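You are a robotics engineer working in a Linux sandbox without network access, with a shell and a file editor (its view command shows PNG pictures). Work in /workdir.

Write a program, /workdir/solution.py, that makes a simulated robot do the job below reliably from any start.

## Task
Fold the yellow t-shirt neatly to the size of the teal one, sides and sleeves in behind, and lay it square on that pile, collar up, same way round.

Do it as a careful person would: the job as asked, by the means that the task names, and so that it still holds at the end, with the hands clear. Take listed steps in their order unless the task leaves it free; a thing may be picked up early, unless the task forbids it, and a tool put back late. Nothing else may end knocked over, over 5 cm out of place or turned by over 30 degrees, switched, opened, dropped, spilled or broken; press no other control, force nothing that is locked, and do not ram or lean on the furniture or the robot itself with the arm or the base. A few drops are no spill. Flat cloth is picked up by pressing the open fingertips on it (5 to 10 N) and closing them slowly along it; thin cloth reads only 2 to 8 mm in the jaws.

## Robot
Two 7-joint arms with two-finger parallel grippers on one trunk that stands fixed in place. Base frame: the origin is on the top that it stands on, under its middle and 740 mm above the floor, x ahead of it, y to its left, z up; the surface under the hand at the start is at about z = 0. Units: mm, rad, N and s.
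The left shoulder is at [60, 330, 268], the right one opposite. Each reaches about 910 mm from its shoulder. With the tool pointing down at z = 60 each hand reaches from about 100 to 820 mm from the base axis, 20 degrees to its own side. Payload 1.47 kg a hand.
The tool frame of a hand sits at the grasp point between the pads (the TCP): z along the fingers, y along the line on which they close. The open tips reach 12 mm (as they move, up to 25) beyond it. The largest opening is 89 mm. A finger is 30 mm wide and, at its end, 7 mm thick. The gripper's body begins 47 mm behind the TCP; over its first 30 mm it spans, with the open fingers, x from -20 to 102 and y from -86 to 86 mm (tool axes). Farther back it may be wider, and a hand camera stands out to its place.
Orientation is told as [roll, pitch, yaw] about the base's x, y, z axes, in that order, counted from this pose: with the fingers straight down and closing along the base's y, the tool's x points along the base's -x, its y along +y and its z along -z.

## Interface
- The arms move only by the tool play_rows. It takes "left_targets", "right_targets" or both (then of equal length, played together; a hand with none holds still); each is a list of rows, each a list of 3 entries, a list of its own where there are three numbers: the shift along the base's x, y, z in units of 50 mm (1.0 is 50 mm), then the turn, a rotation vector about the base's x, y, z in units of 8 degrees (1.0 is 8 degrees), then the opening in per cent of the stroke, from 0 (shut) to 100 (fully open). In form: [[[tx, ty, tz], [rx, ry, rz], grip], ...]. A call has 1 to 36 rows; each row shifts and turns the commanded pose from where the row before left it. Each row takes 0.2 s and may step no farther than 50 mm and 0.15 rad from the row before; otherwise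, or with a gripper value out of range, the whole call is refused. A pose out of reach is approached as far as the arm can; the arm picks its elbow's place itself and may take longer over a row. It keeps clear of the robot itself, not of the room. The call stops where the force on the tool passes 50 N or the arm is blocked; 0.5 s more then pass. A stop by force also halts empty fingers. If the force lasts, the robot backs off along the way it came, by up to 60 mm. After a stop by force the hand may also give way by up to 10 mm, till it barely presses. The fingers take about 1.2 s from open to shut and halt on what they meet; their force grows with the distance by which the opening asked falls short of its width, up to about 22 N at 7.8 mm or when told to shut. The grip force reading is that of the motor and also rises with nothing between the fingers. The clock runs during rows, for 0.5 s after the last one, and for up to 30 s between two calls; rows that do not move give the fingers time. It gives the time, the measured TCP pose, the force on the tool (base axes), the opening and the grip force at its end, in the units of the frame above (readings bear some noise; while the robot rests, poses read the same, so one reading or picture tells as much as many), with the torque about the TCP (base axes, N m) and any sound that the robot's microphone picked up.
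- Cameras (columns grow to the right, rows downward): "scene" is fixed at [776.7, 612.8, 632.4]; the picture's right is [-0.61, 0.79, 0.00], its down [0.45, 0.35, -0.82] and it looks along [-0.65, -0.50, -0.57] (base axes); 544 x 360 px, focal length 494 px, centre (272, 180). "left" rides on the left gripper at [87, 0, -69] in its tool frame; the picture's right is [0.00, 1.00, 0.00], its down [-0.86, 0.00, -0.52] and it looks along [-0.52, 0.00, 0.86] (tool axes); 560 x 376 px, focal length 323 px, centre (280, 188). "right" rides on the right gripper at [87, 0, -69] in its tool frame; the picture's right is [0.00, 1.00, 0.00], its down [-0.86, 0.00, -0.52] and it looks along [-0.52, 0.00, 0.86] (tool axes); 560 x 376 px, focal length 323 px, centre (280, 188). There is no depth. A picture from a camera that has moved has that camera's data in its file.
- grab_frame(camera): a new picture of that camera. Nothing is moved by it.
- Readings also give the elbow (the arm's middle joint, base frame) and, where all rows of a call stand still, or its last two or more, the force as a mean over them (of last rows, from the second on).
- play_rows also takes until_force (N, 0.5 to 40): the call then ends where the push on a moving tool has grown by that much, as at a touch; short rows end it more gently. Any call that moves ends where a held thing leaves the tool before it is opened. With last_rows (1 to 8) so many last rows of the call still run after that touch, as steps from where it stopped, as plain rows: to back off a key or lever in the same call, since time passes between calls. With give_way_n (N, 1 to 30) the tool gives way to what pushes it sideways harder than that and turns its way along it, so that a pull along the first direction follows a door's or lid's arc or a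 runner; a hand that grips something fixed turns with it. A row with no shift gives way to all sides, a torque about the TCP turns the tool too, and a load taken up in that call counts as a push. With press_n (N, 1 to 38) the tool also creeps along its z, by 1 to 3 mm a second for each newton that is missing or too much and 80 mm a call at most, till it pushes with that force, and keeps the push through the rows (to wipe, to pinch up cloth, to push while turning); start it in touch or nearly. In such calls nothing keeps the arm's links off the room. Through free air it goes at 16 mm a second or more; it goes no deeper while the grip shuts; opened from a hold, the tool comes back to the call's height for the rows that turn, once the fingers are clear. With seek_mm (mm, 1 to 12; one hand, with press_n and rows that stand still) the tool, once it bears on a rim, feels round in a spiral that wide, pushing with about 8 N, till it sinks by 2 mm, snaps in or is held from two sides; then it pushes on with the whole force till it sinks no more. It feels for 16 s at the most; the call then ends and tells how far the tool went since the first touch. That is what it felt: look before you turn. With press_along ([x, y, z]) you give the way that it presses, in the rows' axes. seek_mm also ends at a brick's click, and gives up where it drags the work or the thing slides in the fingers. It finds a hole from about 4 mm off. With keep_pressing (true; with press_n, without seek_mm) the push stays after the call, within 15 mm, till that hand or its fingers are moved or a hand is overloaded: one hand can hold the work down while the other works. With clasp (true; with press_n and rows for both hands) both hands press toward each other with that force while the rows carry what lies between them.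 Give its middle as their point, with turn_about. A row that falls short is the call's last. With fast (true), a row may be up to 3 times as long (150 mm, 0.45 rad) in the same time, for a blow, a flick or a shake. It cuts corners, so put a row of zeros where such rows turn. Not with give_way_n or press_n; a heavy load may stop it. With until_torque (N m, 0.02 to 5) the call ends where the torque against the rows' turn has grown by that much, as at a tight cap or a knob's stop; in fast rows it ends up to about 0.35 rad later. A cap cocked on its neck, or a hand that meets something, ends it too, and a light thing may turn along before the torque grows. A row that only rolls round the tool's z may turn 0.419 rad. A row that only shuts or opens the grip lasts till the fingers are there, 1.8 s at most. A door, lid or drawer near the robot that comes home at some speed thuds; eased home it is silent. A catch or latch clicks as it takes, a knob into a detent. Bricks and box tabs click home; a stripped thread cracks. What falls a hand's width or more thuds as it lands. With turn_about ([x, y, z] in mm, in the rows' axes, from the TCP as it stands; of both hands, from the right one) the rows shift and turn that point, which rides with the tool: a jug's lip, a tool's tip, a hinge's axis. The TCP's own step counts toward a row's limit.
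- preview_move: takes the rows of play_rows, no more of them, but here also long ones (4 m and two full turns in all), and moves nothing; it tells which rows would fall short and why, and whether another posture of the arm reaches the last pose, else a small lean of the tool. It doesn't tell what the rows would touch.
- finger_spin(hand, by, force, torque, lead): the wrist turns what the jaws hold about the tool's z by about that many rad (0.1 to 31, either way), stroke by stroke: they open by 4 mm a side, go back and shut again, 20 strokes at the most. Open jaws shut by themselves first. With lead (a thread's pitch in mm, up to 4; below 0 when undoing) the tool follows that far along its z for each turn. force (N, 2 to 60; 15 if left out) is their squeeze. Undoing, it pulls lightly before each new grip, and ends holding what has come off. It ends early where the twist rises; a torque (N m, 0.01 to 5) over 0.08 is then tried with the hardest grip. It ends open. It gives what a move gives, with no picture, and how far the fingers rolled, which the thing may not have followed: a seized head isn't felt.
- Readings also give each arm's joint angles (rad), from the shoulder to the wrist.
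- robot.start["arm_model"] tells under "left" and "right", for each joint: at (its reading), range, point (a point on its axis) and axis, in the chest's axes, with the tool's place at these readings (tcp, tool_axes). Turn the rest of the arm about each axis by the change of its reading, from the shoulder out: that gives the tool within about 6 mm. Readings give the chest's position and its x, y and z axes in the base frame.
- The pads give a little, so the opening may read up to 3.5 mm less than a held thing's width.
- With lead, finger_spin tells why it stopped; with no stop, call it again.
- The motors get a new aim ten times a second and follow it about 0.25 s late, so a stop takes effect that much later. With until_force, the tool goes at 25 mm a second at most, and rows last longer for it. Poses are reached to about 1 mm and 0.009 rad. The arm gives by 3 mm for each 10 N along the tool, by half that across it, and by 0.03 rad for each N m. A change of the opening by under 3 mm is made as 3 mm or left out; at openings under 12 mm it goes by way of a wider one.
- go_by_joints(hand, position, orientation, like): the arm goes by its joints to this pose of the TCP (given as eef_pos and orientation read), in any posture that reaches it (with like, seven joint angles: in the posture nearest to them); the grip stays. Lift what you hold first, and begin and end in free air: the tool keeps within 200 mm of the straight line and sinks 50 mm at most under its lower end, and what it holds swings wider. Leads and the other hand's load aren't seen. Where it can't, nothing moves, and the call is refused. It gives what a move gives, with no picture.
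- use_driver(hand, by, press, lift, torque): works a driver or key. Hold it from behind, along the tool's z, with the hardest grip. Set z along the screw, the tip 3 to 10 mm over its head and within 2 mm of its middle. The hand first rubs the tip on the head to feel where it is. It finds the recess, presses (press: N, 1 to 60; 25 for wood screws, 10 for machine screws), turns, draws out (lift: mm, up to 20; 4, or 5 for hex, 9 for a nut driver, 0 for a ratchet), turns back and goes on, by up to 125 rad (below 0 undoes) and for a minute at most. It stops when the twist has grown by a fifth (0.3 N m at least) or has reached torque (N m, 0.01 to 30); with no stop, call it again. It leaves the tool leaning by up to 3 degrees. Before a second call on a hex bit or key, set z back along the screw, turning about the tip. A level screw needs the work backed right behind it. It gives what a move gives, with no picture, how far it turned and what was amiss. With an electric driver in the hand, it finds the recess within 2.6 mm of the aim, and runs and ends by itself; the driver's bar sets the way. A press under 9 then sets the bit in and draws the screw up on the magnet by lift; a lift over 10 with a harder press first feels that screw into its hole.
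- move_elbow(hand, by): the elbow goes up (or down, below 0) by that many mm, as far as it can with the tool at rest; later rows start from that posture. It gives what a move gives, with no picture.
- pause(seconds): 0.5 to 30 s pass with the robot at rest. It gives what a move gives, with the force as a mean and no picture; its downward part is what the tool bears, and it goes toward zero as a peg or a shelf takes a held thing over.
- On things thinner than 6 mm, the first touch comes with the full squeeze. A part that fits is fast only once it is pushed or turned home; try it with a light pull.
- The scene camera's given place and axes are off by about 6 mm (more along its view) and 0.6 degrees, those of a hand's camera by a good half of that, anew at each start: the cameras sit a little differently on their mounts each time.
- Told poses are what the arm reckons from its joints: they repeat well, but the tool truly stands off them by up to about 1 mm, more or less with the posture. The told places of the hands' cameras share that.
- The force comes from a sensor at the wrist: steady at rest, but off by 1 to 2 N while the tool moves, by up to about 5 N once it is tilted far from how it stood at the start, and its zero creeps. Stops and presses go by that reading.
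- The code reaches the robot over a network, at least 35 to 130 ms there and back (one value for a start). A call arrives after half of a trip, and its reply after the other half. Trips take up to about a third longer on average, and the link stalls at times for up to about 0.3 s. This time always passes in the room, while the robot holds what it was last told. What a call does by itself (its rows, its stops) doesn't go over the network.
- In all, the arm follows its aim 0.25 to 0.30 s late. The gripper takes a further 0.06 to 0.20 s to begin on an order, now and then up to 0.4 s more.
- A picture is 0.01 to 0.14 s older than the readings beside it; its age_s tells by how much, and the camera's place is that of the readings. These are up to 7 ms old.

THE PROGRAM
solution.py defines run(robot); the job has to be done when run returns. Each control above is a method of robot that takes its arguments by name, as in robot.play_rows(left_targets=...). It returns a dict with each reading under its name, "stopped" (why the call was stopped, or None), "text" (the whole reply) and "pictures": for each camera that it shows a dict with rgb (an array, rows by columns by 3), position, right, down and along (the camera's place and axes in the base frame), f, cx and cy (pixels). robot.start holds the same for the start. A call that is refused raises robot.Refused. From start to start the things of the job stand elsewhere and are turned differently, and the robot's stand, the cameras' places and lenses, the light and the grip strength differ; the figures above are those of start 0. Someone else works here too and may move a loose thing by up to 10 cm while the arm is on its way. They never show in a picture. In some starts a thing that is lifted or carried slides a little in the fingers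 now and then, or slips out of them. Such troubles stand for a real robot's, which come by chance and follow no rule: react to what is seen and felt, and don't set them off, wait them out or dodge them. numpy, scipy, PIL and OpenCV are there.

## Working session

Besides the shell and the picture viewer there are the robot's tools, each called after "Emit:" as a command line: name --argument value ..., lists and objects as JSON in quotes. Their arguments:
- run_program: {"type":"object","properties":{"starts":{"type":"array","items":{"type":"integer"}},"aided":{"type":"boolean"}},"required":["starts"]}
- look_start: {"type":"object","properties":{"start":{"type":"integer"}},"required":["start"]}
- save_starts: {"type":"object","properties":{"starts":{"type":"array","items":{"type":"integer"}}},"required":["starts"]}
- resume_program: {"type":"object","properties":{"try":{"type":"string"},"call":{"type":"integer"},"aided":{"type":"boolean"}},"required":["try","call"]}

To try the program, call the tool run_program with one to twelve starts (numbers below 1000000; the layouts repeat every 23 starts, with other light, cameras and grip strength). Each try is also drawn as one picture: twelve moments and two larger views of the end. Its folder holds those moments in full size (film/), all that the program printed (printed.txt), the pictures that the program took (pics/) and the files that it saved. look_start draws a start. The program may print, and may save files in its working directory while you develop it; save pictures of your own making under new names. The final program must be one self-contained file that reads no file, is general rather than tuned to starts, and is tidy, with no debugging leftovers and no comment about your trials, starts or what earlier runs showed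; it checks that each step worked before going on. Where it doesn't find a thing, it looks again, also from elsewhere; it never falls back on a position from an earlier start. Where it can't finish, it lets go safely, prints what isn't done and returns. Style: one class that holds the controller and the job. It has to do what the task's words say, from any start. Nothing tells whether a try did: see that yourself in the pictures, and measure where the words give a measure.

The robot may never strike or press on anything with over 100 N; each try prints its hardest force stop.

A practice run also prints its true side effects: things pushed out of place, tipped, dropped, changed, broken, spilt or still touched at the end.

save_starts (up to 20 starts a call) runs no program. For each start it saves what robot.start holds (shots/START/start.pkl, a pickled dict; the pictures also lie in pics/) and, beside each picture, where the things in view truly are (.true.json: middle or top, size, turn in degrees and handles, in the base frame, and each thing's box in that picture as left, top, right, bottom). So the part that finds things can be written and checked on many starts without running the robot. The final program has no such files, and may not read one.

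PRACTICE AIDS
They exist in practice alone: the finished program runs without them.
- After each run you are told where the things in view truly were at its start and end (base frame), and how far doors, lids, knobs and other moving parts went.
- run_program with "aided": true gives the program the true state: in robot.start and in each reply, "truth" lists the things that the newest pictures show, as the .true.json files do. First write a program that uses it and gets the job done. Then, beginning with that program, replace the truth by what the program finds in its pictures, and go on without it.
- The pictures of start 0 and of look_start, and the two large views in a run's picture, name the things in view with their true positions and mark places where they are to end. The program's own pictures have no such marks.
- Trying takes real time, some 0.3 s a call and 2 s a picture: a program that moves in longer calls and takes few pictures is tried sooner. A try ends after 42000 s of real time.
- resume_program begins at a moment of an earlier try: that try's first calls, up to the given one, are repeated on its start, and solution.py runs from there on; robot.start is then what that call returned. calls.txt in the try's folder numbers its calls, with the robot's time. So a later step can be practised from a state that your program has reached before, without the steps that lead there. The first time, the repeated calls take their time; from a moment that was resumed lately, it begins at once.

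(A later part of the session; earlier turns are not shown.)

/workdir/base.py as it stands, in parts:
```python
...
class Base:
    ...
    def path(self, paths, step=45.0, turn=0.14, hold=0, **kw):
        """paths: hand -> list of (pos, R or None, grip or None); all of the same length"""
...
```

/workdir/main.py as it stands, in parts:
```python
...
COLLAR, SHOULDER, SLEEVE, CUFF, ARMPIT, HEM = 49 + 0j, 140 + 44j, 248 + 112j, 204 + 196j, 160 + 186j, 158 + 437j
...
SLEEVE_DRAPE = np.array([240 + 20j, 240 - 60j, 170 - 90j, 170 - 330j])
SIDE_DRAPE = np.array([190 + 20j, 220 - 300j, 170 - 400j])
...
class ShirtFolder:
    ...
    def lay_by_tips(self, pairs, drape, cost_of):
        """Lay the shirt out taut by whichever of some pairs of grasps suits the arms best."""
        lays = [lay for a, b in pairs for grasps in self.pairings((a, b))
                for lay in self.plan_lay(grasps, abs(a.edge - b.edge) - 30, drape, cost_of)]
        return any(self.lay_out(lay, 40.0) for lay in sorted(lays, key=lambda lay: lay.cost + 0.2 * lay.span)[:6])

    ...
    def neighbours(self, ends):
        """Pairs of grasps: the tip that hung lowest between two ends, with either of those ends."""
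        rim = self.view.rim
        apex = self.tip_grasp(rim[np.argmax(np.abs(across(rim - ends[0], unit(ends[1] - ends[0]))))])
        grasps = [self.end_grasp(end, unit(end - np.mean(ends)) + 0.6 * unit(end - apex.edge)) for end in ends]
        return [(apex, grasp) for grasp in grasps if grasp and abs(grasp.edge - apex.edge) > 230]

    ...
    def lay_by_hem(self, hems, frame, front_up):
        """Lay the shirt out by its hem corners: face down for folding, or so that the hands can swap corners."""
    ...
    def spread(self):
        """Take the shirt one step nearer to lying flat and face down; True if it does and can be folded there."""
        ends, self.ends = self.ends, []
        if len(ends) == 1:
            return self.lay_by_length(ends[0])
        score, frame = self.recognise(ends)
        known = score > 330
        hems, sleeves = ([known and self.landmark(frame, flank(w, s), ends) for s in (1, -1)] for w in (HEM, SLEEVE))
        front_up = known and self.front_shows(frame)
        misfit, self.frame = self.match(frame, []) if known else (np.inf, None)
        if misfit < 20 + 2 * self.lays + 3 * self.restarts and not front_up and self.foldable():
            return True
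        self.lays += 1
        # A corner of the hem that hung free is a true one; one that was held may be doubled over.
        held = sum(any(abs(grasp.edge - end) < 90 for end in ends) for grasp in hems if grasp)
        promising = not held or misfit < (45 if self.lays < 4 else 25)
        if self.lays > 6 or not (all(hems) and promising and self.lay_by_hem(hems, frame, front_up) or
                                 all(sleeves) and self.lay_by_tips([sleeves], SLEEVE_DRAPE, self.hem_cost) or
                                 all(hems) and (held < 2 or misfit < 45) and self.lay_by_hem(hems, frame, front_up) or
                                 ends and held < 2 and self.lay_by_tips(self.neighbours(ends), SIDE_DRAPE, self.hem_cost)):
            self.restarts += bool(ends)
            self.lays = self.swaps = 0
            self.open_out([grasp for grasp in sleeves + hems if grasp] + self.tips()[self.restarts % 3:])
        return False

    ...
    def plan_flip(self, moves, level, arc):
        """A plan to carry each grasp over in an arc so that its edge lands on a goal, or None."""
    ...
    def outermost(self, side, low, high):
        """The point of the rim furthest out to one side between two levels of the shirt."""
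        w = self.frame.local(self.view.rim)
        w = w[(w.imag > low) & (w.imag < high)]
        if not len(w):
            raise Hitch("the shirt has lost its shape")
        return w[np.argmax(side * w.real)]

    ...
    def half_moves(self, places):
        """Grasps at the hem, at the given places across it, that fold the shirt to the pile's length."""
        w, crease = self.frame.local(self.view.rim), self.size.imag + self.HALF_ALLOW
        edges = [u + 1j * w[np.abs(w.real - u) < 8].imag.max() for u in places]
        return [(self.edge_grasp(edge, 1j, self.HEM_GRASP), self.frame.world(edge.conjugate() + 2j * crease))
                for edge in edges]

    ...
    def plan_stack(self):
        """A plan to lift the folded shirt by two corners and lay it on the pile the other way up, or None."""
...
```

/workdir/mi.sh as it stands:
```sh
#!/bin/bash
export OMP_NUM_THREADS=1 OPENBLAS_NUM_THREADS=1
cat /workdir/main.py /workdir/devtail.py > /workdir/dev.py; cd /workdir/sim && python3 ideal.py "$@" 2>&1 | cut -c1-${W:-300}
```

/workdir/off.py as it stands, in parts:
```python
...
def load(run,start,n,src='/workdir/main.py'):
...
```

```bash
cd /workdir && python3 - <<'E'
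s=open('main.py').read()
old=s[s.index("        if self.lays > 6 or not (all(hems) and promising"):s.index("            self.restarts += bool(ends)")]
new='''        laid = self.lays <= 6 and (
            all(hems) and promising and self.lay_by_hem(hems, frame, front_up) or
            all(sleeves) and self.lay_by_tips([sleeves], SLEEVE_DRAPE, self.hem_cost) or
            all(hems) and (held < 2 or misfit < 45) and self.lay_by_hem(hems, frame, front_up) or
            ends and held < 2 and self.lay_by_tips(self.neighbours(ends), SIDE_DRAPE, self.hem_cost))
        if not laid:
'''
s=s.replace(old,new); open('main.py','w').write(s)
E
awk 'length>120{print FILENAME": "FNR": "length}' main.py; cat /tmp/t1.py; echo ------; cat /tmp/t3.py; echo -----; cat off.py; sed -n 1418,1445p main.py
```

```text
import sys; sys.path.insert(0,'/workdir')
from off import *
for s,n in ((334,9),(327,9),(332,8),(332,10)):
    j,g=load('017',s,n); globals().update({k:v for k,v in g.items() if k[0]!='_'})
    sides = np.array([j.outermost(side, HEM.imag - 45, HEM.imag - 25).real for side in (1, -1)])
    print(s,n,'sides',sides.round())
    for inset in (20,14,26):
        moves=j.half_moves(sides - np.array([inset, -inset]))
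        print(inset,[(np.round(m[0].edge),np.round(m[1])) for m in moves])
        for hands in (HANDS,HANDS[::-1]):
            grasps,paths={}, {}
            for hand,(grasp,goal) in sorted(zip(hands,moves)):
                start=j.jaw(grasp); end=goal-unit(goal-start)*(grasp.depth-FINGER); grasps[hand]=grasp
                paths[hand]=[Pose(start+(end-start)*sh,20+.3*abs(end-start)*r) for sh,r in FOLDING_STROKE]
            ap=min(j.apart(a.at,b.at) for a,b in zip(*paths.values()))
            if ap<-100: continue
            print('  ',hands,'apart',round(ap), 'foot',[j.footing(x) for x in grasps.values()])
            for h,(edge,out,depth,gap) in grasps.items():
                at = edge + out * (gap / 2 + FINGER / 2 - depth); P=[Pose(at)]+paths[h]
                b=np.array([j.bearing(h,p.at) for p in P]); Y=j.yaws(h,P,[out]*7,.25)
                print('     ',h,'r',round(abs(at-j.base[h])),[np.round(y-b,2)[[0,-1]].tolist() for y in Y], np.round(np.angle(1j*out)+np.pi*np.arange(-2,3)-b[0],2))
------
import sys; sys.path.insert(0,'/workdir')
from off import *
src=sys.argv[1] if len(sys.argv)>1 else '/workdir/main.py'
def spy(j):
    Y=j.yaws; C=j.hands_clear
    def yaws(hand,path,closings,slack):
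        r=Y(hand,path,closings,slack); b=np.array([j.bearing(hand,p.at) for p in path]); all_=Y(hand,path,closings,9.)
        print('     ',hand,np.round(path[0].at),'got',[np.round(y-b,1).tolist() for y in r],'all',[np.round(y-b,1)[[0,-1]].tolist() for y in all_]); return r
    j.yaws=yaws
    F=j.footing
    j.footing=lambda g:(print('      foot',F(g)),F(g))[1]
    R=j.robot.preview_move
    def pv(**k):
        r=R(**k); print('      preview',r['text'][:150]); return r
    j.robot.preview_move=pv
j,g=load('017',330,11,src); spy(j); print(j.pile, j.plan_stack() is not None)
j,g=load('017',334,5,src); globals().update({k:v for k,v in g.items() if k[0]!='_'}); spy(j)
hems=[j.landmark(j.frame,flank(HEM,k),j.ends) for k in (1,-1)]; print(hems)
def stop(*a): raise SystemExit('TAKE')
j.take=stop
print(j.lay_by_hem(hems,j.frame,False))
-----
"""Offline: a ShirtFolder on the mock robot with a saved view."""
import sys, numpy as np, re, os
sys.path.insert(0,'/workdir/sim')
import mock
def load(run,start,n,src='/workdir/main.py'):
    g=dict(__name__='m'); exec(compile(open(src).read(),src,'exec'),g)
    os.makedirs('/tmp/off',exist_ok=True); os.chdir('/tmp/off')
    m=mock.Mock(start,None,flat=(3000,3000,0,1)); m.c.step=lambda:None; m.awake=0
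    j=g['ShirtFolder'](m)
    d=f'/workdir/runs/{run}_start{start}'
    z=np.load(f'{d}/view{n:02d}.npz'); o,t,size=z['pile']
    j.pile=g['Frame'](o,t); j.size=size; j.edges=[(a,b.real) for a,b in z['edges']]
    L=open(d+'/log.txt').read()
    p=re.search(r'pile \(?(\S+?)\)? yaw (\S+)',L); j.home=g['Frame'](complex(p[1]),-np.exp(1j*np.radians(float(p[2]))))
    j.view=g['View'](z['seen'],z['cloth'],z['ink'],z['ink']&False,z['rim']); j.spot=z['rim'].mean()
    f=re.search(rf'NOTE {n} .* at \(?(\S+?)\)? (\S+)\n',L)
    if f: j.frame=g['Frame'](complex(f[1]),np.exp(1j*np.radians(float(f[2])))/1j)
    j.ends=list(z['ends'])
    j.park()
    return j,g

    # ------------------------------------------------------------------ the job

    def shape(self, folds):
        """Outline of the shirt after the given folds: 1 and -1 for its sides, 0 for its lower half."""
        edge = self.size.real / 2
        folded = np.r_[HALF[:3], edge + 27j, edge + 1j * (self.size.imag if 0 in folds else HEM.imag)]
        right, left = (folded if side in folds else HALF for side in (1, -1))
        return np.r_[right, -left[:0:-1].conj()]

    def match(self, guess, folds):
        """Fit the outline due after the given folds to the shirt; gives the worst misfit and the frame.

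        Sleeves that are still to be folded and the very corners of the hem may lie as they like.
        """
        shape, rim = self.shape(folds), self.view.rim
        rim, due = rim[self.on_table(rim) > 6], trace(shape, 4.0)
        middle = guess.world(shape.mean()) + GRID[self.view.cloth].mean() - GRID[paint(guess.world(shape))].mean()

        def counts(frame, z):
            w = frame.local(z)
            sleeve = (np.abs(w.real) > 145) & (np.abs(w.real) < 270) & (np.abs(w.imag - 115) < 115)
            free = sleeve & ~np.isin(np.sign(w.real), folds)
            return z[~free & (np.abs(np.abs(w.real) + 1j * w.imag - HEM) > 25) & (self.on_table(z) > 14)]

        fits = []
        for turn in guess.turn * np.exp(1j * np.array([0, -0.3, 0.3])):
            frame = register(rim, shape, Frame(middle - turn * shape.mean(), turn), (40, 30, 20, 16, 14, 14))[0]
```

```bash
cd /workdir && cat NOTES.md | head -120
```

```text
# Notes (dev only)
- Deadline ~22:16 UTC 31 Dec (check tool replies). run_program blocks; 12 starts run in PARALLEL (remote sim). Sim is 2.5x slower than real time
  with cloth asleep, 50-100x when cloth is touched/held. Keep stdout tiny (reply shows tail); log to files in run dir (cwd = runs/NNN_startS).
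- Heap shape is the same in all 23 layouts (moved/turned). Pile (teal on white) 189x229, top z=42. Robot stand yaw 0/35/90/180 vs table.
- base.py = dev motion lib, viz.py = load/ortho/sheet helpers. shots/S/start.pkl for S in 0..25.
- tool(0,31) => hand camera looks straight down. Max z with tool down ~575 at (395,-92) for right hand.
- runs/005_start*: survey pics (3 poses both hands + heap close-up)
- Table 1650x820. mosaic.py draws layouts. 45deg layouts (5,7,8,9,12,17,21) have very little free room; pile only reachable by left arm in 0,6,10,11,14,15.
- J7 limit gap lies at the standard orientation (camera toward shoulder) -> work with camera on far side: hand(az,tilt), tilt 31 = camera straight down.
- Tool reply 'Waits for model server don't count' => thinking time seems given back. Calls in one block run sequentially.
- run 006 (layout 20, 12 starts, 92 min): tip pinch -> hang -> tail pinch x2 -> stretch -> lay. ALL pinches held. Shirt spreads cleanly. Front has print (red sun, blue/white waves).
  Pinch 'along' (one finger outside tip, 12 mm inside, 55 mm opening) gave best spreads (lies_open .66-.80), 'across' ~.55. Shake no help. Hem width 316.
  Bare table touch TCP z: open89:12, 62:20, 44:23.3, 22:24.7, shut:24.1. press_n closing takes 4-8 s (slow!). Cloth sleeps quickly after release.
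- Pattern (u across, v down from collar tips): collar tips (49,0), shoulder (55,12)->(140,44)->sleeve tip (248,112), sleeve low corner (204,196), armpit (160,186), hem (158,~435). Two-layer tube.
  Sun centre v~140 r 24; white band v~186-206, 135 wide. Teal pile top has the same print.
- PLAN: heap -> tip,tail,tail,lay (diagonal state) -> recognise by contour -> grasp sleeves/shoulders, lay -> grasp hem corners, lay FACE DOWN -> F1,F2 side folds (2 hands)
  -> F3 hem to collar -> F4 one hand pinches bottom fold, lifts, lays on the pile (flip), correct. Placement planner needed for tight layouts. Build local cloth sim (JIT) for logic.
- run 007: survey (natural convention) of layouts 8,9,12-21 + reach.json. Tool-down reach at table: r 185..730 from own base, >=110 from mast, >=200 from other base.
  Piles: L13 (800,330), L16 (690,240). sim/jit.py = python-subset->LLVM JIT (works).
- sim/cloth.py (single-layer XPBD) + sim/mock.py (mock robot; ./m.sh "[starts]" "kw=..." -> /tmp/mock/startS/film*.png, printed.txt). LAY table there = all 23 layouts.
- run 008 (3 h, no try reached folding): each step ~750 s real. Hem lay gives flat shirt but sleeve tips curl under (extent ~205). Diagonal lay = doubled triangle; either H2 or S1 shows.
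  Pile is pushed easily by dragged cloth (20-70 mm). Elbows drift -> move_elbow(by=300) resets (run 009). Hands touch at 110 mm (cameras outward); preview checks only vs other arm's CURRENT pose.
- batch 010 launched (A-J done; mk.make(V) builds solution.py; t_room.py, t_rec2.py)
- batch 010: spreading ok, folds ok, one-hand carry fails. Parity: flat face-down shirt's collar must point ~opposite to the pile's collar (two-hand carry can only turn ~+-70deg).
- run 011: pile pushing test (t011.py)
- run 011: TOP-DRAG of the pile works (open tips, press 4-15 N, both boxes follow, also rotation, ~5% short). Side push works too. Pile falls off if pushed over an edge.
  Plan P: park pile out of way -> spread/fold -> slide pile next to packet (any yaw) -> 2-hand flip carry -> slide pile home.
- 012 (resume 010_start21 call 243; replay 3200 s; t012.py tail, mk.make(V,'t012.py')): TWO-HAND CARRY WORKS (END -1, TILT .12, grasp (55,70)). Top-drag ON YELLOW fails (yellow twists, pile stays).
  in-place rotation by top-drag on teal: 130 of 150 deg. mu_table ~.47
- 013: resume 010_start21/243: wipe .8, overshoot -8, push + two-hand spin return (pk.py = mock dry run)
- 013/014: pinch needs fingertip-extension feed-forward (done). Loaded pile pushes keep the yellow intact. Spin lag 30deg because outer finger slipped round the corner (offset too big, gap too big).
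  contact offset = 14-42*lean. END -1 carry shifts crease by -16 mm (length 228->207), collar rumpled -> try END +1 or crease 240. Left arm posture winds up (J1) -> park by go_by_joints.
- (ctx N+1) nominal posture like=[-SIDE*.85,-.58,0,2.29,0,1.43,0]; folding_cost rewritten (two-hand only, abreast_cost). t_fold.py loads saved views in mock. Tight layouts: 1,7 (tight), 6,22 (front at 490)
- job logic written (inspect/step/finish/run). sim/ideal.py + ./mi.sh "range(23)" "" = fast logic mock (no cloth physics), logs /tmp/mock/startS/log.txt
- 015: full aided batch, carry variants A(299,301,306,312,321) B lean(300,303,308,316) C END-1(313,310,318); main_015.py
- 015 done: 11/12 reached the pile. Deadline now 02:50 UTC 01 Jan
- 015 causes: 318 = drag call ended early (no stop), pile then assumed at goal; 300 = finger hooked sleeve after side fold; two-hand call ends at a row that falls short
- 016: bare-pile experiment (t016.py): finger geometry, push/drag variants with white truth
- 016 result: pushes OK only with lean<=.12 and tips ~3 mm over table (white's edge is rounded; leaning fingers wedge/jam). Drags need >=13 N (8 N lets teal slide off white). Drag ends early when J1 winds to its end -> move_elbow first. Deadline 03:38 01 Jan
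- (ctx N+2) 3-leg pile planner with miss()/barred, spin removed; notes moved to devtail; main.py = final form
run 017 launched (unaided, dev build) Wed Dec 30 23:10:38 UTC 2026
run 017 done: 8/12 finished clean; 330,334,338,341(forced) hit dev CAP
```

```bash
cd /workdir && cat > /tmp/t4.py <<'E'
import sys; sys.path.insert(0,'/workdir')
from off import *
for s,n in ((334,9),(327,9),(332,8),(332,10)):
    j,g=load('017',s,n); globals().update({k:v for k,v in g.items() if k[0]!='_'})
    sides = np.array([j.outermost(side, HEM.imag - 45, HEM.imag - 25).real for side in (1, -1)])
    print(s,n,[j.plan_flip(j.half_moves(sides - np.array([inset, -inset])), 20.0, j.HALF_ARC) is not None for inset in (20,14,26)])
j,g=load('017',330,11); print(330,j.plan_stack() is not None)
E
OMP_NUM_THREADS=1 timeout 500 python3 /tmp/t4.py
```

```text
334 9 [True, True, True]
327 9 [True, True, True]
332 8 [True, True, True]
332 10 [True, True, True]
330 True
```

```bash
cd /workdir && time timeout 570 ./mi.sh "range(23)" ""
```

```text
0 L0 OK   t=389 act=0 prev=57 wall=24 {'off': [8, 1], 'edges': [-18.0, -3.0, -6.0, 2.0], 'neck': [-15, 6], 'top': 58, 'red': 1799, 'fill': 0.89, 'ops': 'dLLLLfffS'} | The yellow shirt lies folded on the pile. | []
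1 L1 OK   t=434 act=0 prev=70 wall=29 {'off': [4, -1], 'edges': [-2.0, 6.0, -5.0, 2.0], 'neck': [1, 5], 'top': 58, 'red': 1794, 'fill': 0.91, 'ops': 'dLLLLfffS'} | The yellow shirt lies folded on the pile. | ["140 left: the arm would meet the robot's body [113.  89.  31.] [ 277. -359.   31.]"]
2 L2 OK   t=472 act=0 prev=72 wall=29 {'off': [10, 0], 'edges': [-13.0, 10.0, 4.0, 12.0], 'neck': [-10, 16], 'top': 58, 'red': 1800, 'fill': 0.88, 'ops': 'ddLLLLfffS'} | The yellow shirt lies folded on the pile. | []
3 L3 OK   t=416 act=0 prev=63 wall=26 {'off': [4, 1], 'edges': [-5.0, 6.0, -14.0, -5.0], 'neck': [-2, -4], 'top': 58, 'red': 1793, 'fill': 0.9, 'ops': 'dLLLfffS'} | The yellow shirt lies folded on the pile. | []
4 L4 OK   t=390 act=0 prev=59 wall=27 {'off': [13, -11], 'edges': [-11.0, 12.0, -1.0, 3.0], 'neck': [18, 12], 'top': 58, 'red': 1801, 'fill': 0.89, 'ops': 'dLLLfffS'} | The yellow shirt lies folded on the pile. | []
5 L5 OK   t=441 act=0 prev=65 wall=30 {'off': [11, 0], 'edges': [-13.0, 5.0, -4.0, 4.0], 'neck': [-20, 9], 'top': 58, 'red': 1800, 'fill': 0.88, 'ops': 'ddLLLLfffS'} | The yellow shirt lies folded on the pile. | []
6 L6 OK   t=411 act=0 prev=60 wall=24 {'off': [3, -1], 'edges': [-5.0, 8.0, -17.0, -9.0], 'neck': [-10, -6], 'top': 58, 'red': 1799, 'fill': 0.9, 'ops': 'ddLLLLfffS'} | The yellow shirt lies folded on the pile. | []
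7 L7 OK   t=475 act=0 prev=81 wall=29 {'off': [19, -1], 'edges': [-6.0, 6.0, -4.0, 7.0], 'neck': [13, 9], 'top': 58, 'red': 1798, 'fill': 0.88, 'ops': 'dLLLLLfffS'} | The yellow shirt lies folded on the pile. | []
8 L8 OK   t=401 act=0 prev=62 wall=25 {'off': [20, 2], 'edges': [2.0, 14.0, -6.0, 2.0], 'neck': [10, 4], 'top': 58, 'red': 1803, 'fill': 0.9, 'ops': 'ddLLLfffS'} | The yellow shirt lies folded on the pile. | []
9 L9 OK   t=468 act=0 prev=70 wall=29 {'off': [15, -1], 'edges': [-10.0, 6.0, -9.0, -2.0], 'neck': [-9, 2], 'top': 58, 'red': 1799, 'fill': 0.9, 'ops': 'ddLLLLfffS'} | The yellow shirt lies folded on the pile. | []
11 L11 OK   t=415 act=0 prev=60 wall=25 {'off': [10, 0], 'edges': [-12.0, 3.0, -4.0, -3.0], 'neck': [4, 7], 'top': 58, 'red': 1793, 'fill': 0.91, 'ops': 'ddLLLLfffS'} | The yellow shirt lies folded on the pile. | []
10 L10 OK   t=731 act=0 prev=128 wall=47 {'off': [6, 0], 'edges': [-10.0, 4.0, -10.0, -4.0], 'neck': [-7, 2], 'top': 58, 'red': 1799, 'fill': 0.89, 'ops': 'dLLLfffddLLLfffS'} | The yellow shirt lies folded on the pile. | []
12 L12 OK   t=365 act=0 prev=58 wall=25 {'off': [7, 1], 'edges': [-1.0, 19.0, -8.0, 5.0], 'neck': [24, 6], 'top': 58, 'red': 1799, 'fill': 0.87, 'ops': 'dLLLfffS'} | The yellow shirt lies folded on the pile. | []
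13 L13 OK   t=376 act=0 prev=57 wall=23 {'off': [3, 1], 'edges': [-14.0, 3.0, -8.0, 1.0], 'neck': [-15, 5], 'top': 58, 'red': 1799, 'fill': 0.88, 'ops': 'ddLLLfffS'} | The yellow shirt lies folded on the pile. | []
14 L14 OK   t=441 act=0 prev=69 wall=25 {'off': [16, 0], 'edges': [-11.0, 9.0, -3.0, 10.0], 'neck': [-19, 8], 'top': 58, 'red': 1799, 'fill': 0.89, 'ops': 'ddLLLfffS'} | The yellow shirt lies folded on the pile. | []
15 L15 OK   t=361 act=0 prev=53 wall=21 {'off': [3, 1], 'edges': [3.0, 9.0, -11.0, -4.0], 'neck': [6, -1], 'top': 58, 'red': 1823, 'fill': 0.92, 'ops': 'dLLLLfffS'} | The yellow shirt lies folded on the pile. | []
17 L17 OK   t=451 act=0 prev=68 wall=30 {'off': [7, 0], 'edges': [-7.0, 2.0, -13.0, 3.0], 'neck': [-13, -1], 'top': 58, 'red': 1799, 'fill': 0.9, 'ops': 'ddLLLfffS'} | The yellow shirt lies folded on the pile. | []
16 L16 OK   t=806 act=0 prev=139 wall=53 {'off': [2, -1], 'edges': [-3.0, 9.0, -1.0, 5.0], 'neck': [2, 10], 'top': 58, 'red': 1803, 'fill': 0.89, 'ops': 'ddLLLfffddLLLfffS'} | The yellow shirt lies folded on the pile. | ['257 right: stretched or joint at its end [0.58, -0.72, 0.01, 3.3, 0.01, 0.56, 
18 L18 OK   t=372 act=0 prev=57 wall=25 {'off': [7, -1], 'edges': [-11.0, 5.0, -19.0, -8.0], 'neck': [-1, -8], 'top': 58, 'red': 1798, 'fill': 0.9, 'ops': 'dLLLfffS'} | The yellow shirt lies folded on the pile. | []
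19 L19 OK   t=419 act=0 prev=64 wall=26 {'off': [14, -1], 'edges': [-8.0, 8.0, -17.0, -5.0], 'neck': [6, -3], 'top': 58, 'red': 1799, 'fill': 0.88, 'ops': 'ddLLLfffS'} | The yellow shirt lies folded on the pile. | []
20 L20 OK   t=449 act=0 prev=71 wall=28 {'off': [5, 4], 'edges': [-5.0, 3.0, -0.0, 8.0], 'neck': [-2, 10], 'top': 58, 'red': 1801, 'fill': 0.91, 'ops': 'ddLLLfffS'} | The yellow shirt lies folded on the pile. | ['bump']
21 L21 OK   t=400 act=0 prev=60 wall=24 {'off': [5, 7], 'edges': [-4.0, 10.0, -1.0, 8.0], 'neck': [4, 12], 'top': 58, 'red': 1798, 'fill': 0.88, 'ops': 'dLLLLfffS'} | The yellow shirt lies folded on the pile. | []
22 L22 OK   t=542 act=0 prev=112 wall=32 {'off': [6, 0], 'edges': [-15.0, -3.0, 3.0, 5.0], 'neck': [-14, 14], 'top': 58, 'red': 1798, 'fill': 0.91, 'ops': 'ddLLLLLfffS'} | The yellow shirt lies folded on the pile. | []
real	5m37.299s
user	10m19.797s
sys	0m4.748s
```

```bash
cd /tmp/mock && for s in 10 16; do echo == $s; grep -E "NOTE|preview|stackplan|legs|REFUSED" start$s/log.txt | cut -c1-230 | sed -n 1,45p; done; grep -n "bump" /workdir/sim/*.py | head
```

```text
== 10
NOTE 1 spread score=-1984.0 hems=[0.0, 0.0] sleeves=[0.0, 0.0] front=0.0 misfit=inf ends=[] at (803-87j) 141
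NOTE 2 drawn score=485.69 ends=[(674.36+98.31j), (234.67-108j)]
NOTE 3 spread score=800.0 hems=[0.0, 1.0] sleeves=[1.0, 1.0] front=1.0 misfit=143.35 ends=[(676.6+105.7j), (373.3-255.7j)] at (272-28j) -2
NOTE 4 spread score=968.0 hems=[1.0, 1.0] sleeves=[1.0, 1.0] front=0.0 misfit=84.22 ends=[(362.3+392.2j), (207.8-32.1j)] at (166+227j) -20
NOTE 5 spread score=1364.0 hems=[1.0, 1.0] sleeves=[1.0, 1.0] front=0.0 misfit=3.39 ends=[(447.6+168.3j), (182.4+71.8j)] at (459-279j) 110
  #117 preview de/<genexpr>/plan_flip/plan_take/approach/feasible: would fall short: row 4 (right: the arm would meet its own base)
  #118 preview de/<genexpr>/plan_flip/plan_take/approach/feasible: would fall short: row 4 (right: the arm would meet its own base)
  #119 preview de/<genexpr>/plan_flip/plan_take/approach/feasible: would fall short: row 4 (right: the arm would meet its own base)
  #120 preview de/<genexpr>/plan_flip/plan_take/approach/feasible: would fall short: row 4 (right: the arm would meet its own base)
  #121 preview de/<genexpr>/plan_flip/plan_take/approach/feasible: would fall short: row 7 (right: the arm would meet its own base)
  #122 preview de/<genexpr>/plan_flip/plan_take/approach/feasible: would fall short: row 7 (right: the arm would meet its own base)
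NOTE 6 fold had=[1.0] folds=[1.0] misfit=3.15 box=[343.84, 441.32] at (459-279j) 110
  #145 preview de/<genexpr>/plan_flip/plan_take/approach/feasible: would fall short: row 4 (right: the arm would meet its own base)
  #146 preview de/<genexpr>/plan_flip/plan_take/approach/feasible: would fall short: row 4 (right: the arm would meet its own base)
  #147 preview de/<genexpr>/plan_flip/plan_take/approach/feasible: would fall short: row 4 (right: the arm would meet its own base)
  #148 preview de/<genexpr>/plan_flip/plan_take/approach/feasible: would fall short: row 4 (right: the arm would meet its own base)
  #149 preview de/<genexpr>/plan_flip/plan_take/approach/feasible: would fall short: row 7 (right: the arm would meet its own base)
  #150 preview de/<genexpr>/plan_flip/plan_take/approach/feasible: would fall short: row 7 (right: the arm would meet its own base)
NOTE 7 fold had=[1.0, -1.0] folds=[1.0, -1.0] misfit=4.29 box=[188.22, 442.6] at (462-277j) 110
NOTE 8 fold had=[1.0, -1.0, 0.0] folds=[1.0, -1.0, 0.0] misfit=4.11 box=[192.11, 230.27] at (463-277j) 111
  legs (758+390j)/48 -> (520+140j)/90 cost 18 via left (520+140j)/90 0.3s
  legs (758+390j)/48 -> (400+160j)/90 cost 20 via left (400+160j)/90 0.4s
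  legs (758+390j)/48 -> (460+160j)/80 cost 18 via left (460+160j)/80 0.4s
  legs (758+390j)/48 -> (560+120j)/70 cost 16 via left (560+120j)/70 0.3s
  legs (758+390j)/48 -> (560+120j)/70 cost 16 via left (560+120j)/70 0.4s
  stackplan None hang/length [191. 228.] truth None
NOTE 9 hitch the pile cannot be reached 
NOTE 10 fold had=[1.0, -1.0, 0.0] folds=[1.0, -1.0, 0.0] misfit=3.94 box=[192.11, 230.49] at (463-278j) 111
  legs (564+129j)/69 -> (460+160j)/80 cost 11 via left (460+160j)/80 0.3s
  legs (564+129j)/69 -> (600+60j)/70 cost 10 via left (600+60j)/70 0.3s
  legs (564+129j)/69 -> (520+140j)/90 cost 10 via left (520+140j)/90 0.4s
  legs (564+129j)/69 -> (400+160j)/90 cost 13 via left (400+160j)/90 0.4s
  legs (564+129j)/69 -> (460+160j)/80 cost 11 via left (460+160j)/80 0.4s
  stackplan None hang/length [191. 229.] truth None
NOTE 11 hitch the pile cannot be reached 
NOTE 12 fold had=[1.0, -1.0, 0.0] folds=[1.0, -1.0, 0.0] misfit=3.87 box=[192.09, 230.32] at (463-278j) 111
  legs (463+159j)/79 -> (420+160j)/90 cost 10 via left (420+160j)/90 0.4s
  legs (463+159j)/79 -> (500+220j)/80 cost 9 via left (500+220j)/80 0.5s
  legs (463+159j)/79 -> (600+60j)/70 cost 12 via left (600+60j)/70 0.4s
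  legs (463+159j)/79 -> (520+140j)/90 cost 10 via left (520+140j)/90 0.4s
  legs (463+159j)/79 -> (420+160j)/90 cost 10 via left (420+160j)/90 0.4s
  legs (421+160j)/90 -> (420+160j)/90 cost 8 via left (420+160j)/90 0.4s
  stackplan None hang/length [191. 229.] truth None
NOTE 13 hitch the pile cannot be reached 
NOTE 14 fold had=[1.0, -1.0, 0.0] folds=[1.0, -1.0, 0.0] misfit=3.88 box=[191.53, 230.34] at (463-277j) 111
== 16
  legs (678+232j)/49 -> (460+580j)/70 cost 18 via left (460+580j)/70 0.4s
  legs (678+232j)/49 -> (500+580j)/50 cost 16 via left (500+580j)/50 0.4s
  legs (678+232j)/49 -> (460+620j)/40 cost 18 via left (460+620j)/40 0.4s
  legs (678+232j)/49 -> (420+580j)/50 cost 17 via left (420+580j)/50 0.4s
  legs (678+232j)/49 -> (500+580j)/50 cost 16 via left (500+580j)/50 0.4s
NOTE 1 spread score=-1016.0 hems=[0.0, 0.0] sleeves=[0.0, 0.0] front=0.0 misfit=inf ends=[] at (795+135j) -104
NOTE 2 drawn score=445.56 ends=[(680.5+92.33j), (249.33-20j)]
NOTE 3 drawn score=485.14 ends=[(678.57+90.19j), (236.67-110j)]
NOTE 4 spread score=772.0 hems=[0.0, 1.0] sleeves=[1.0, 1.0] front=1.0 misfit=141.71 ends=[(676.4+105.5j), (373.5-255.4j)] at (276-33j) -3
NOTE 5 spread score=960.0 hems=[1.0, 1.0] sleeves=[1.0, 1.0] front=0.0 misfit=84.27 ends=[(324+400.9j), (246.11-41.02j)] at (159+200j) -10
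NOTE 6 spread score=1528.0 hems=[1.0, 1.0] sleeves=[1.0, 1.0] front=0.0 misfit=3.13 ends=[(447.6+168.3j), (182.5+71.7j)] at (445-280j) 107
  #151 preview de/<genexpr>/plan_flip/plan_take/approach/feasible: would fall short: row 4 (right: the arm would meet its own base)
  #152 preview de/<genexpr>/plan_flip/plan_take/approach/feasible: would fall short: row 4 (right: the arm would meet its own base)
  #153 preview de/<genexpr>/plan_flip/plan_take/approach/feasible: would fall short: row 4 (right: the arm would meet its own base)
  #154 preview de/<genexpr>/plan_flip/plan_take/approach/feasible: would fall short: row 4 (right: the arm would meet its own base)
NOTE 7 fold had=[1.0] folds=[1.0] misfit=4.39 box=[345.49, 438.63] at (446-280j) 107
  #177 preview de/<genexpr>/plan_flip/plan_take/approach/feasible: would fall short: row 4 (right: the arm would meet its own base)
  #178 preview de/<genexpr>/plan_flip/plan_take/approach/feasible: would fall short: row 4 (right: the arm would meet its own base)
  #179 preview de/<genexpr>/plan_flip/plan_take/approach/feasible: would fall short: row 4 (right: the arm would meet its own base)
  #180 preview de/<genexpr>/plan_flip/plan_take/approach/feasible: would fall short: row 4 (right: the arm would meet its own base)
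NOTE 8 hitch blocked: right: stretched or joint at its end [0.58, -0.72, 0.01, 3.3, 0.01, 0.56, -1.29] short by 3 mm 
NOTE 9 fold had=[1.0, -1.0] folds=[1.0] misfit=4.24 box=[345.45, 436.4] at (446-280j) 107
  #197 preview de/<genexpr>/plan_flip/plan_take/approach/feasible: would fall short: row 5 (right: stretched or joint at its end [0.61, -1.26, 0.07, 3.3, 0.07, 1.06, -1.27] short by 21 mm)
  #198 preview de/<genexpr>/plan_flip/plan_take/approach/feasible: would fall short: row 5 (right: stretched or joint at its end [0.53, -1.27, 0.32, 3.3, 0.35, 1.09, 1.74] short by 17 mm)
  #199 preview de/<genexpr>/plan_flip/plan_take/approach/feasible: would fall short: row 5 (right: stretched or joint at its end [0.61, -1.26, 0.07, 3.3, 0.07, 1.06, -1.27] short by 21 mm)
  #200 preview de/<genexpr>/plan_flip/plan_take/approach/feasible: would fall short: row 5 (right: stretched or joint at its end [0.53, -1.27, 0.32, 3.3, 0.35, 1.09, 1.74] short by 17 mm)
NOTE 10 fold had=[1.0, -1.0] folds=[1.0, -1.0] misfit=5.03 box=[191.96, 437.2] at (445-279j) 106
NOTE 11 fold had=[1.0, -1.0, 0.0] folds=[1.0, -1.0, 0.0] misfit=5.09 box=[193.88, 226.46] at (444-280j) 106
  legs (506+569j)/50 -> (400+160j)/90 cost 19 via left (400+160j)/90 0.4s
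  legs (506+569j)/50 -> (560+120j)/70 cost 18 via left (560+120j)/70 0.5s
  legs (506+569j)/50 -> (520+140j)/90 cost 20 via left (520+140j)/90 0.4s
  legs (506+569j)/50 -> (460+160j)/80 cost 18 via left (460+160j)/80 0.4s
  legs (506+569j)/50 -> (460+160j)/80 cost 18 via left (460+160j)/80 0.3s
  stackplan None hang/length [185. 226.] truth None
NOTE 12 hitch the pile cannot be reached 
NOTE 13 fold had=[1.0, -1.0, 0.0] folds=[1.0, -1.0, 0.0] misfit=5.26 box=[193.88, 226.57] at (444-280j) 106
  legs (457+170j)/79 -> (560+120j)/70 cost 11 via left (560+120j)/70 0.4s
  legs (457+170j)/79 -> (600+60j)/80 cost 12 via left (600+60j)/80 0.4s
  legs (457+170j)/79 -> (440+160j)/100 cost 10 via left (440+160j)/100 0.4s
  legs (457+170j)/79 -> (500+160j)/90 cost 10 via left (500+160j)/90 0.3s
  legs (457+170j)/79 -> (560+120j)/70 cost 11 via left (560+120j)/70 0.3s
  stackplan None hang/length [185. 227.] truth None
NOTE 14 hitch the pile cannot be reached 
NOTE 15 fold had=[1.0, -1.0, 0.0] folds=[1.0, -1.0, 0.0] misfit=5.3 box=[193.73, 226.41] at (444-280j) 106
  legs (558+122j)/70 -> (500+160j)/90 cost 11 via left (500+160j)/90 0.3s
/workdir/sim/ideal.py:16:        elif old[0] != complex(*s.pile) and 'bump' not in s.warn:
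/workdir/sim/ideal.py:18:            if ((abs(d.real) < 88) & (abs(d.imag) < 108)).any(): s.warn.append('bump')
/workdir/sim/mock.py:129:                    if not on and ((abs(d @ s.pu) < 92) & (abs(d @ s.pv) < 112)).any() and 'bump' not in s.warn: s.warn.append('bump'); s.awake = 1.
```

```bash
cd /tmp/mock && grep -H -E "plan span (2[0-9][0-9])" start*/log.txt | cut -c1-140; diff /workdir/main_017.py /workdir/main.py
```

```text
start0/log.txt:  plan span 282 cost 52 at (315-120j) way -110 side 1 swap True
start0/log.txt:  plan span 282 cost 39 at (180+0j) way 180 side 1 swap False
start1/log.txt:  plan span 282 cost 87 at (315+120j) way 110 side 1 swap True
start1/log.txt:  plan span 282 cost 70 at (165+0j) way 180 side 1 swap False
start10/log.txt:  plan span 282 cost 48 at (315+120j) way 110 side 1 swap True
start10/log.txt:  plan span 282 cost 30 at (195+0j) way 180 side 1 swap False
start11/log.txt:  plan span 282 cost 57 at (315-120j) way -110 side 1 swap True
start11/log.txt:  plan span 282 cost 44 at (180+0j) way 180 side 1 swap False
start12/log.txt:  plan span 282 cost 100 at (165+0j) way 180 side 1 swap False
start13/log.txt:  plan span 282 cost 28 at (195+0j) way 180 side 1 swap False
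start14/log.txt:  plan span 282 cost 21 at (240-15j) way -170 side 1 swap False
start15/log.txt:  plan span 282 cost 126 at (585+135j) way 30 side -1 swap False
start15/log.txt:  plan span 282 cost 90 at (165+0j) way 180 side 1 swap False
start16/log.txt:  plan span 282 cost 47 at (315+120j) way 110 side 1 swap True
start16/log.txt:  plan span 282 cost 29 at (195+0j) way 180 side 1 swap False
start17/log.txt:  plan span 282 cost 125 at (585+135j) way 30 side -1 swap False
start18/log.txt:  plan span 282 cost 22 at (240+15j) way 170 side 1 swap False
start19/log.txt:  plan span 282 cost 22 at (240-15j) way -170 side 1 swap False
start2/log.txt:  plan span 282 cost 65 at (240+15j) way 170 side 1 swap False
start2/log.txt:  plan span 282 cost 66 at (615-45j) way -20 side -1 swap False
start20/log.txt:  plan span 282 cost 22 at (240+15j) way 170 side 1 swap False
start21/log.txt:  plan span 282 cost 48 at (315+120j) way 110 side 1 swap True
start21/log.txt:  plan span 282 cost 35 at (195+0j) way 180 side 1 swap False
start22/log.txt:  plan span 282 cost 126 at (165+0j) way 180 side 1 swap False
start299/log.txt:  plan span 282 cost 33 at (180+0j) way 180 side 1 swap False
start3/log.txt:  plan span 282 cost 62 at (240+15j) way 170 side 1 swap False
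start300/log.txt:  plan span 282 cost 64 at (165+0j) way 180 side 1 swap False
start300/log.txt:  plan span 282 cost 83 at (315+120j) way 110 side 1 swap True
start300/log.txt:  plan span 282 cost 67 at (165+0j) way 180 side 1 swap False
start301/log.txt:  plan span 282 cost 61 at (285-15j) way 160 side 1 swap False
start302/log.txt:  plan span 282 cost 64 at (600+120j) way 30 side -1 swap False
start303/log.txt:  plan span 282 cost 56 at (600+120j) way 30 side -1 swap False
start304/log.txt:  plan span 282 cost 30 at (195+0j) way 180 side 1 swap False
start305/log.txt:  plan span 282 cost 165 at (285+135j) way 110 side 1 swap True
start305/log.txt:  plan span 282 cost 141 at (150+0j) way 180 side 1 swap False
start307/log.txt:  plan span 282 cost 75 at (165+0j) way 180 side 1 swap False
start308/log.txt:  plan span 282 cost 28 at (195+0j) way 180 side 1 swap False
start309/log.txt:  plan span 282 cost 48 at (315+120j) way 110 side 1 swap True
start309/log.txt:  plan span 282 cost 35 at (195+0j) way 180 side 1 swap False
start310/log.txt:  plan span 282 cost 57 at (315+120j) way 110 side 1 swap True
start310/log.txt:  plan span 282 cost 41 at (180+0j) way 180 side 1 swap False
start311/log.txt:  plan span 282 cost 83 at (165+0j) way 180 side 1 swap False
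start311/log.txt:  plan span 282 cost 109 at (600+150j) way 30 side -1 swap False
start312/log.txt:  plan span 282 cost 61 at (600+120j) way 30 side -1 swap False
start313/log.txt:  plan span 282 cost 21 at (240+15j) way 170 side 1 swap False
start314/log.txt:  plan span 282 cost 73 at (165+0j) way 180 side 1 swap False
start316/log.txt:  plan span 282 cost 121 at (600+165j) way 30 side -1 swap False
start316/log.txt:  plan span 282 cost 132 at (585+135j) way 30 side -1 swap False
start318/log.txt:  plan span 282 cost 22 at (240+15j) way 170 side 1 swap False
start319/log.txt:  plan span 282 cost 22 at (240-15j) way -170 side 1 swap False
start321/log.txt:  plan span 282 cost 165 at (285+135j) way 110 side 1 swap True
start321/log.txt:  plan span 282 cost 141 at (150+0j) way 180 side 1 swap False
start321/log.txt:  plan span 282 cost 141 at (150+0j) way 180 side 1 swap False
start4/log.txt:  plan span 282 cost 56 at (600+105j) way 30 side -1 swap False
start45/log.txt:  plan span 299 cost 128 at (60+0j) way -160 side 1 swap False
start45/log.txt:  plan span 282 cost 154 at (300+120j) way 110 side 1 swap True
start45/log.txt:  plan span 282 cost 154 at (300-120j) way -110 side 1 swap True
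start45/log.txt:  plan span 282 cost 159 at (270+165j) way 120 side 1 swap True
start45/log.txt:  plan span 282 cost 401 at (285-135j) way -110 side -1 swap True
start45/log.txt:  plan span 282 cost 419 at (300+105j) way -70 side -1 swap True
start45/log.txt:  plan span 282 cost 471 at (255-180j) way -120 side -1 swap True
start45/log.txt:  plan span 282 cost 154 at (300+120j) way 110 side 1 swap True
start45/log.txt:  plan span 282 cost 155 at (300-120j) way -110 side 1 swap True
start45/log.txt:  plan span 282 cost 159 at (270+165j) way 120 side 1 swap True
start45/log.txt:  plan span 282 cost 401 at (285-135j) way -110 side -1 swap True
start45/log.txt:  plan span 282 cost 419 at (300+105j) way -70 side -1 swap True
start45/log.txt:  plan span 282 cost 470 at (255-180j) way -120 side -1 swap True
start45/log.txt:  plan span 282 cost 154 at (300-120j) way -110 side 1 swap True
start45/log.txt:  plan span 282 cost 134 at (165+0j) way 180 side 1 swap False
start5/log.txt:  plan span 282 cost 48 at (315+120j) way 110 side 1 swap True
start5/log.txt:  plan span 282 cost 35 at (195+0j) way 180 side 1 swap False
start6/log.txt:  plan span 282 cost 170 at (285-135j) way -110 side 1 swap True
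start6/log.txt:  plan span 282 cost 143 at (150+0j) way 180 side 1 swap False
start7/log.txt:  plan span 282 cost 218 at (540+150j) way 20 side -1 swap False
start7/log.txt:  plan span 282 cost 221 at (570+180j) way 20 side -1 swap False
start7/log.txt:  plan span 282 cost 222 at (525+210j) way 30 side -1 swap False
start8/log.txt:  plan span 282 cost 89 at (165+0j) way 180 side 1 swap False
start9/log.txt:  plan span 282 cost 28 at (195+0j) way 180 side 1 swap False
start9/log.txt:  plan span 282 cost 75 at (600+120j) way 30 side -1 swap False
225c225
<     SIDE_GRASP = (20.0, 34.0)
---
>     SIDE_GRASP = (24.0, 39.0)
262c262
<         self.unfit = []          # frames in which it could not be folded
---
>         self.unfit = []          # frames in which it could not be folded, or the pile not be loaded
699,701c699,701
<         limit = 3.0 - min(slack, 1) / 2
<         return [bearings + np.r_[t[0], np.clip(t[1:], -limit, limit)]
<                 for t in twists if abs(t[0]) < 3.0 and np.abs(t).max() < 3.0 + slack]
---
>         limits = np.r_[2.95, np.full(len(path) - 1, 2.9 if slack < 1 else 2.5)]
>         return [bearings + np.clip(t, -limits, limits)
>                 for t in twists if abs(t[0]) < 3.4 and np.abs(t).max() < 3.0 + slack]
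720c720
<     def plan_take(self, grasps, carry, closings, slack=0.0, tilt=0.0):
---
>     def plan_take(self, grasps, carry, closings, slack=0.55, tilt=0.0):
914c914,915
<             cost += sum(2 * short(margin(h, z), 12) for h, z in zip(HANDS, (left, right)))
---
>             for hand, z in zip(HANDS, (left, right)):
>                 cost += 2 * short(np.minimum(margin(hand, z), self.reach(hand, z, 705)), 12)
999,1000c1000,1001
<         """A grasp at a corner of the pattern, if that corner shows or was let go last."""
<         expected = frame.world(corner)
---
>         """A grasp at a corner of the pattern that shows or was let go last, or at what shows of a sleeve."""
>         expected, at_hem = frame.world(corner), corner.imag > ARMPIT.imag
1002c1003
<             if abs(end - expected) < (95 if corner.imag > ARMPIT.imag else 140):
---
>             if abs(end - expected) < (95 if at_hem else 140):
1005c1006
<             if abs(place - expected) < (32 if corner.imag > ARMPIT.imag else 55) and self.on_table(place) > 8:
---
>             if abs(place - expected) < (32 if at_hem else 55) and self.on_table(place) > 8:
1007c1008,1009
<         return None
---
>         stump = not at_hem and self.end_grasp(expected, unit(expected - frame.world(150j)))
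>         return stump if stump and self.on_table(stump.edge) > 8 else None
1067c1069
<         if misfit < 20 + 3 * (self.lays + self.restarts) and not front_up and self.foldable():
---
>         if misfit < 20 + 2 * self.lays + 3 * self.restarts and not front_up and self.foldable():
1070,1073c1072,1080
<         if self.lays > 6 or not (all(hems) and self.lays != 4 and self.lay_by_hem(hems, frame, front_up) or
<                                  all(sleeves) and self.lay_by_tips([sleeves], SLEEVE_DRAPE, self.hem_cost) or
<                                  all(hems) and self.lay_by_hem(hems, frame, front_up) or
<                                  ends and self.lay_by_tips(self.neighbours(ends), SIDE_DRAPE, self.hem_cost)):
---
>         # A corner of the hem that hung free is a true one; one that was held may be doubled over.
>         held = sum(any(abs(grasp.edge - end) < 90 for end in ends) for grasp in hems if grasp)
>         promising = not held or misfit < (45 if self.lays < 4 else 25)
>         laid = self.lays <= 6 and (
>             all(hems) and promising and self.lay_by_hem(hems, frame, front_up) or
>             all(sleeves) and self.lay_by_tips([sleeves], SLEEVE_DRAPE, self.hem_cost) or
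>             all(hems) and (held < 2 or misfit < 45) and self.lay_by_hem(hems, frame, front_up) or
>             ends and held < 2 and self.lay_by_tips(self.neighbours(ends), SIDE_DRAPE, self.hem_cost))
>         if not laid:
1076c1083
<             self.open_out([g for g in hems + sleeves if g] + self.tips()[self.restarts % 3:])
---
>             self.open_out([grasp for grasp in sleeves + hems if grasp] + self.tips()[self.restarts % 3:])
1097c1104
<             plan = self.plan_take(grasps, paths, {h: [grasps[h].out] * 6 for h in hands}, slack=0.25)
---
>             plan = self.plan_take(grasps, paths, {h: [grasps[h].out] * 6 for h in hands})
1124c1131
<         for low, high, deeper, inward in ((105, 135, 8, inset), (HEM.imag - 38, HEM.imag - 30, 0, 0)):
---
>         for low, high, deeper, inward in ((105, 135, 4, inset), (HEM.imag - 38, HEM.imag - 30, 0, 0)):
1375a1383
>         cost += sum(80 * (pile.off(frame) < 70) for frame in self.unfit)
1395c1403
<         return self.plan_take(dict(zip(HANDS, pair[::order])), paths, closings, 0.25, self.PACKET_TILT)
---
>         return self.plan_take(dict(zip(HANDS, pair[::order])), paths, closings, tilt=self.PACKET_TILT)
1399,1405c1407,1411
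<         for spare in (25, 5):
<             self.place_pile(self.stacking_cost, spare)
<             self.park()
<             plan = self.plan_stack()
<             if plan:
<                 break
<         else:
---
>         self.place_pile(self.stacking_cost, 25)
>         self.park()
>         plan = self.plan_stack()
>         if plan is None:
>             self.unfit.append(self.pile)
```

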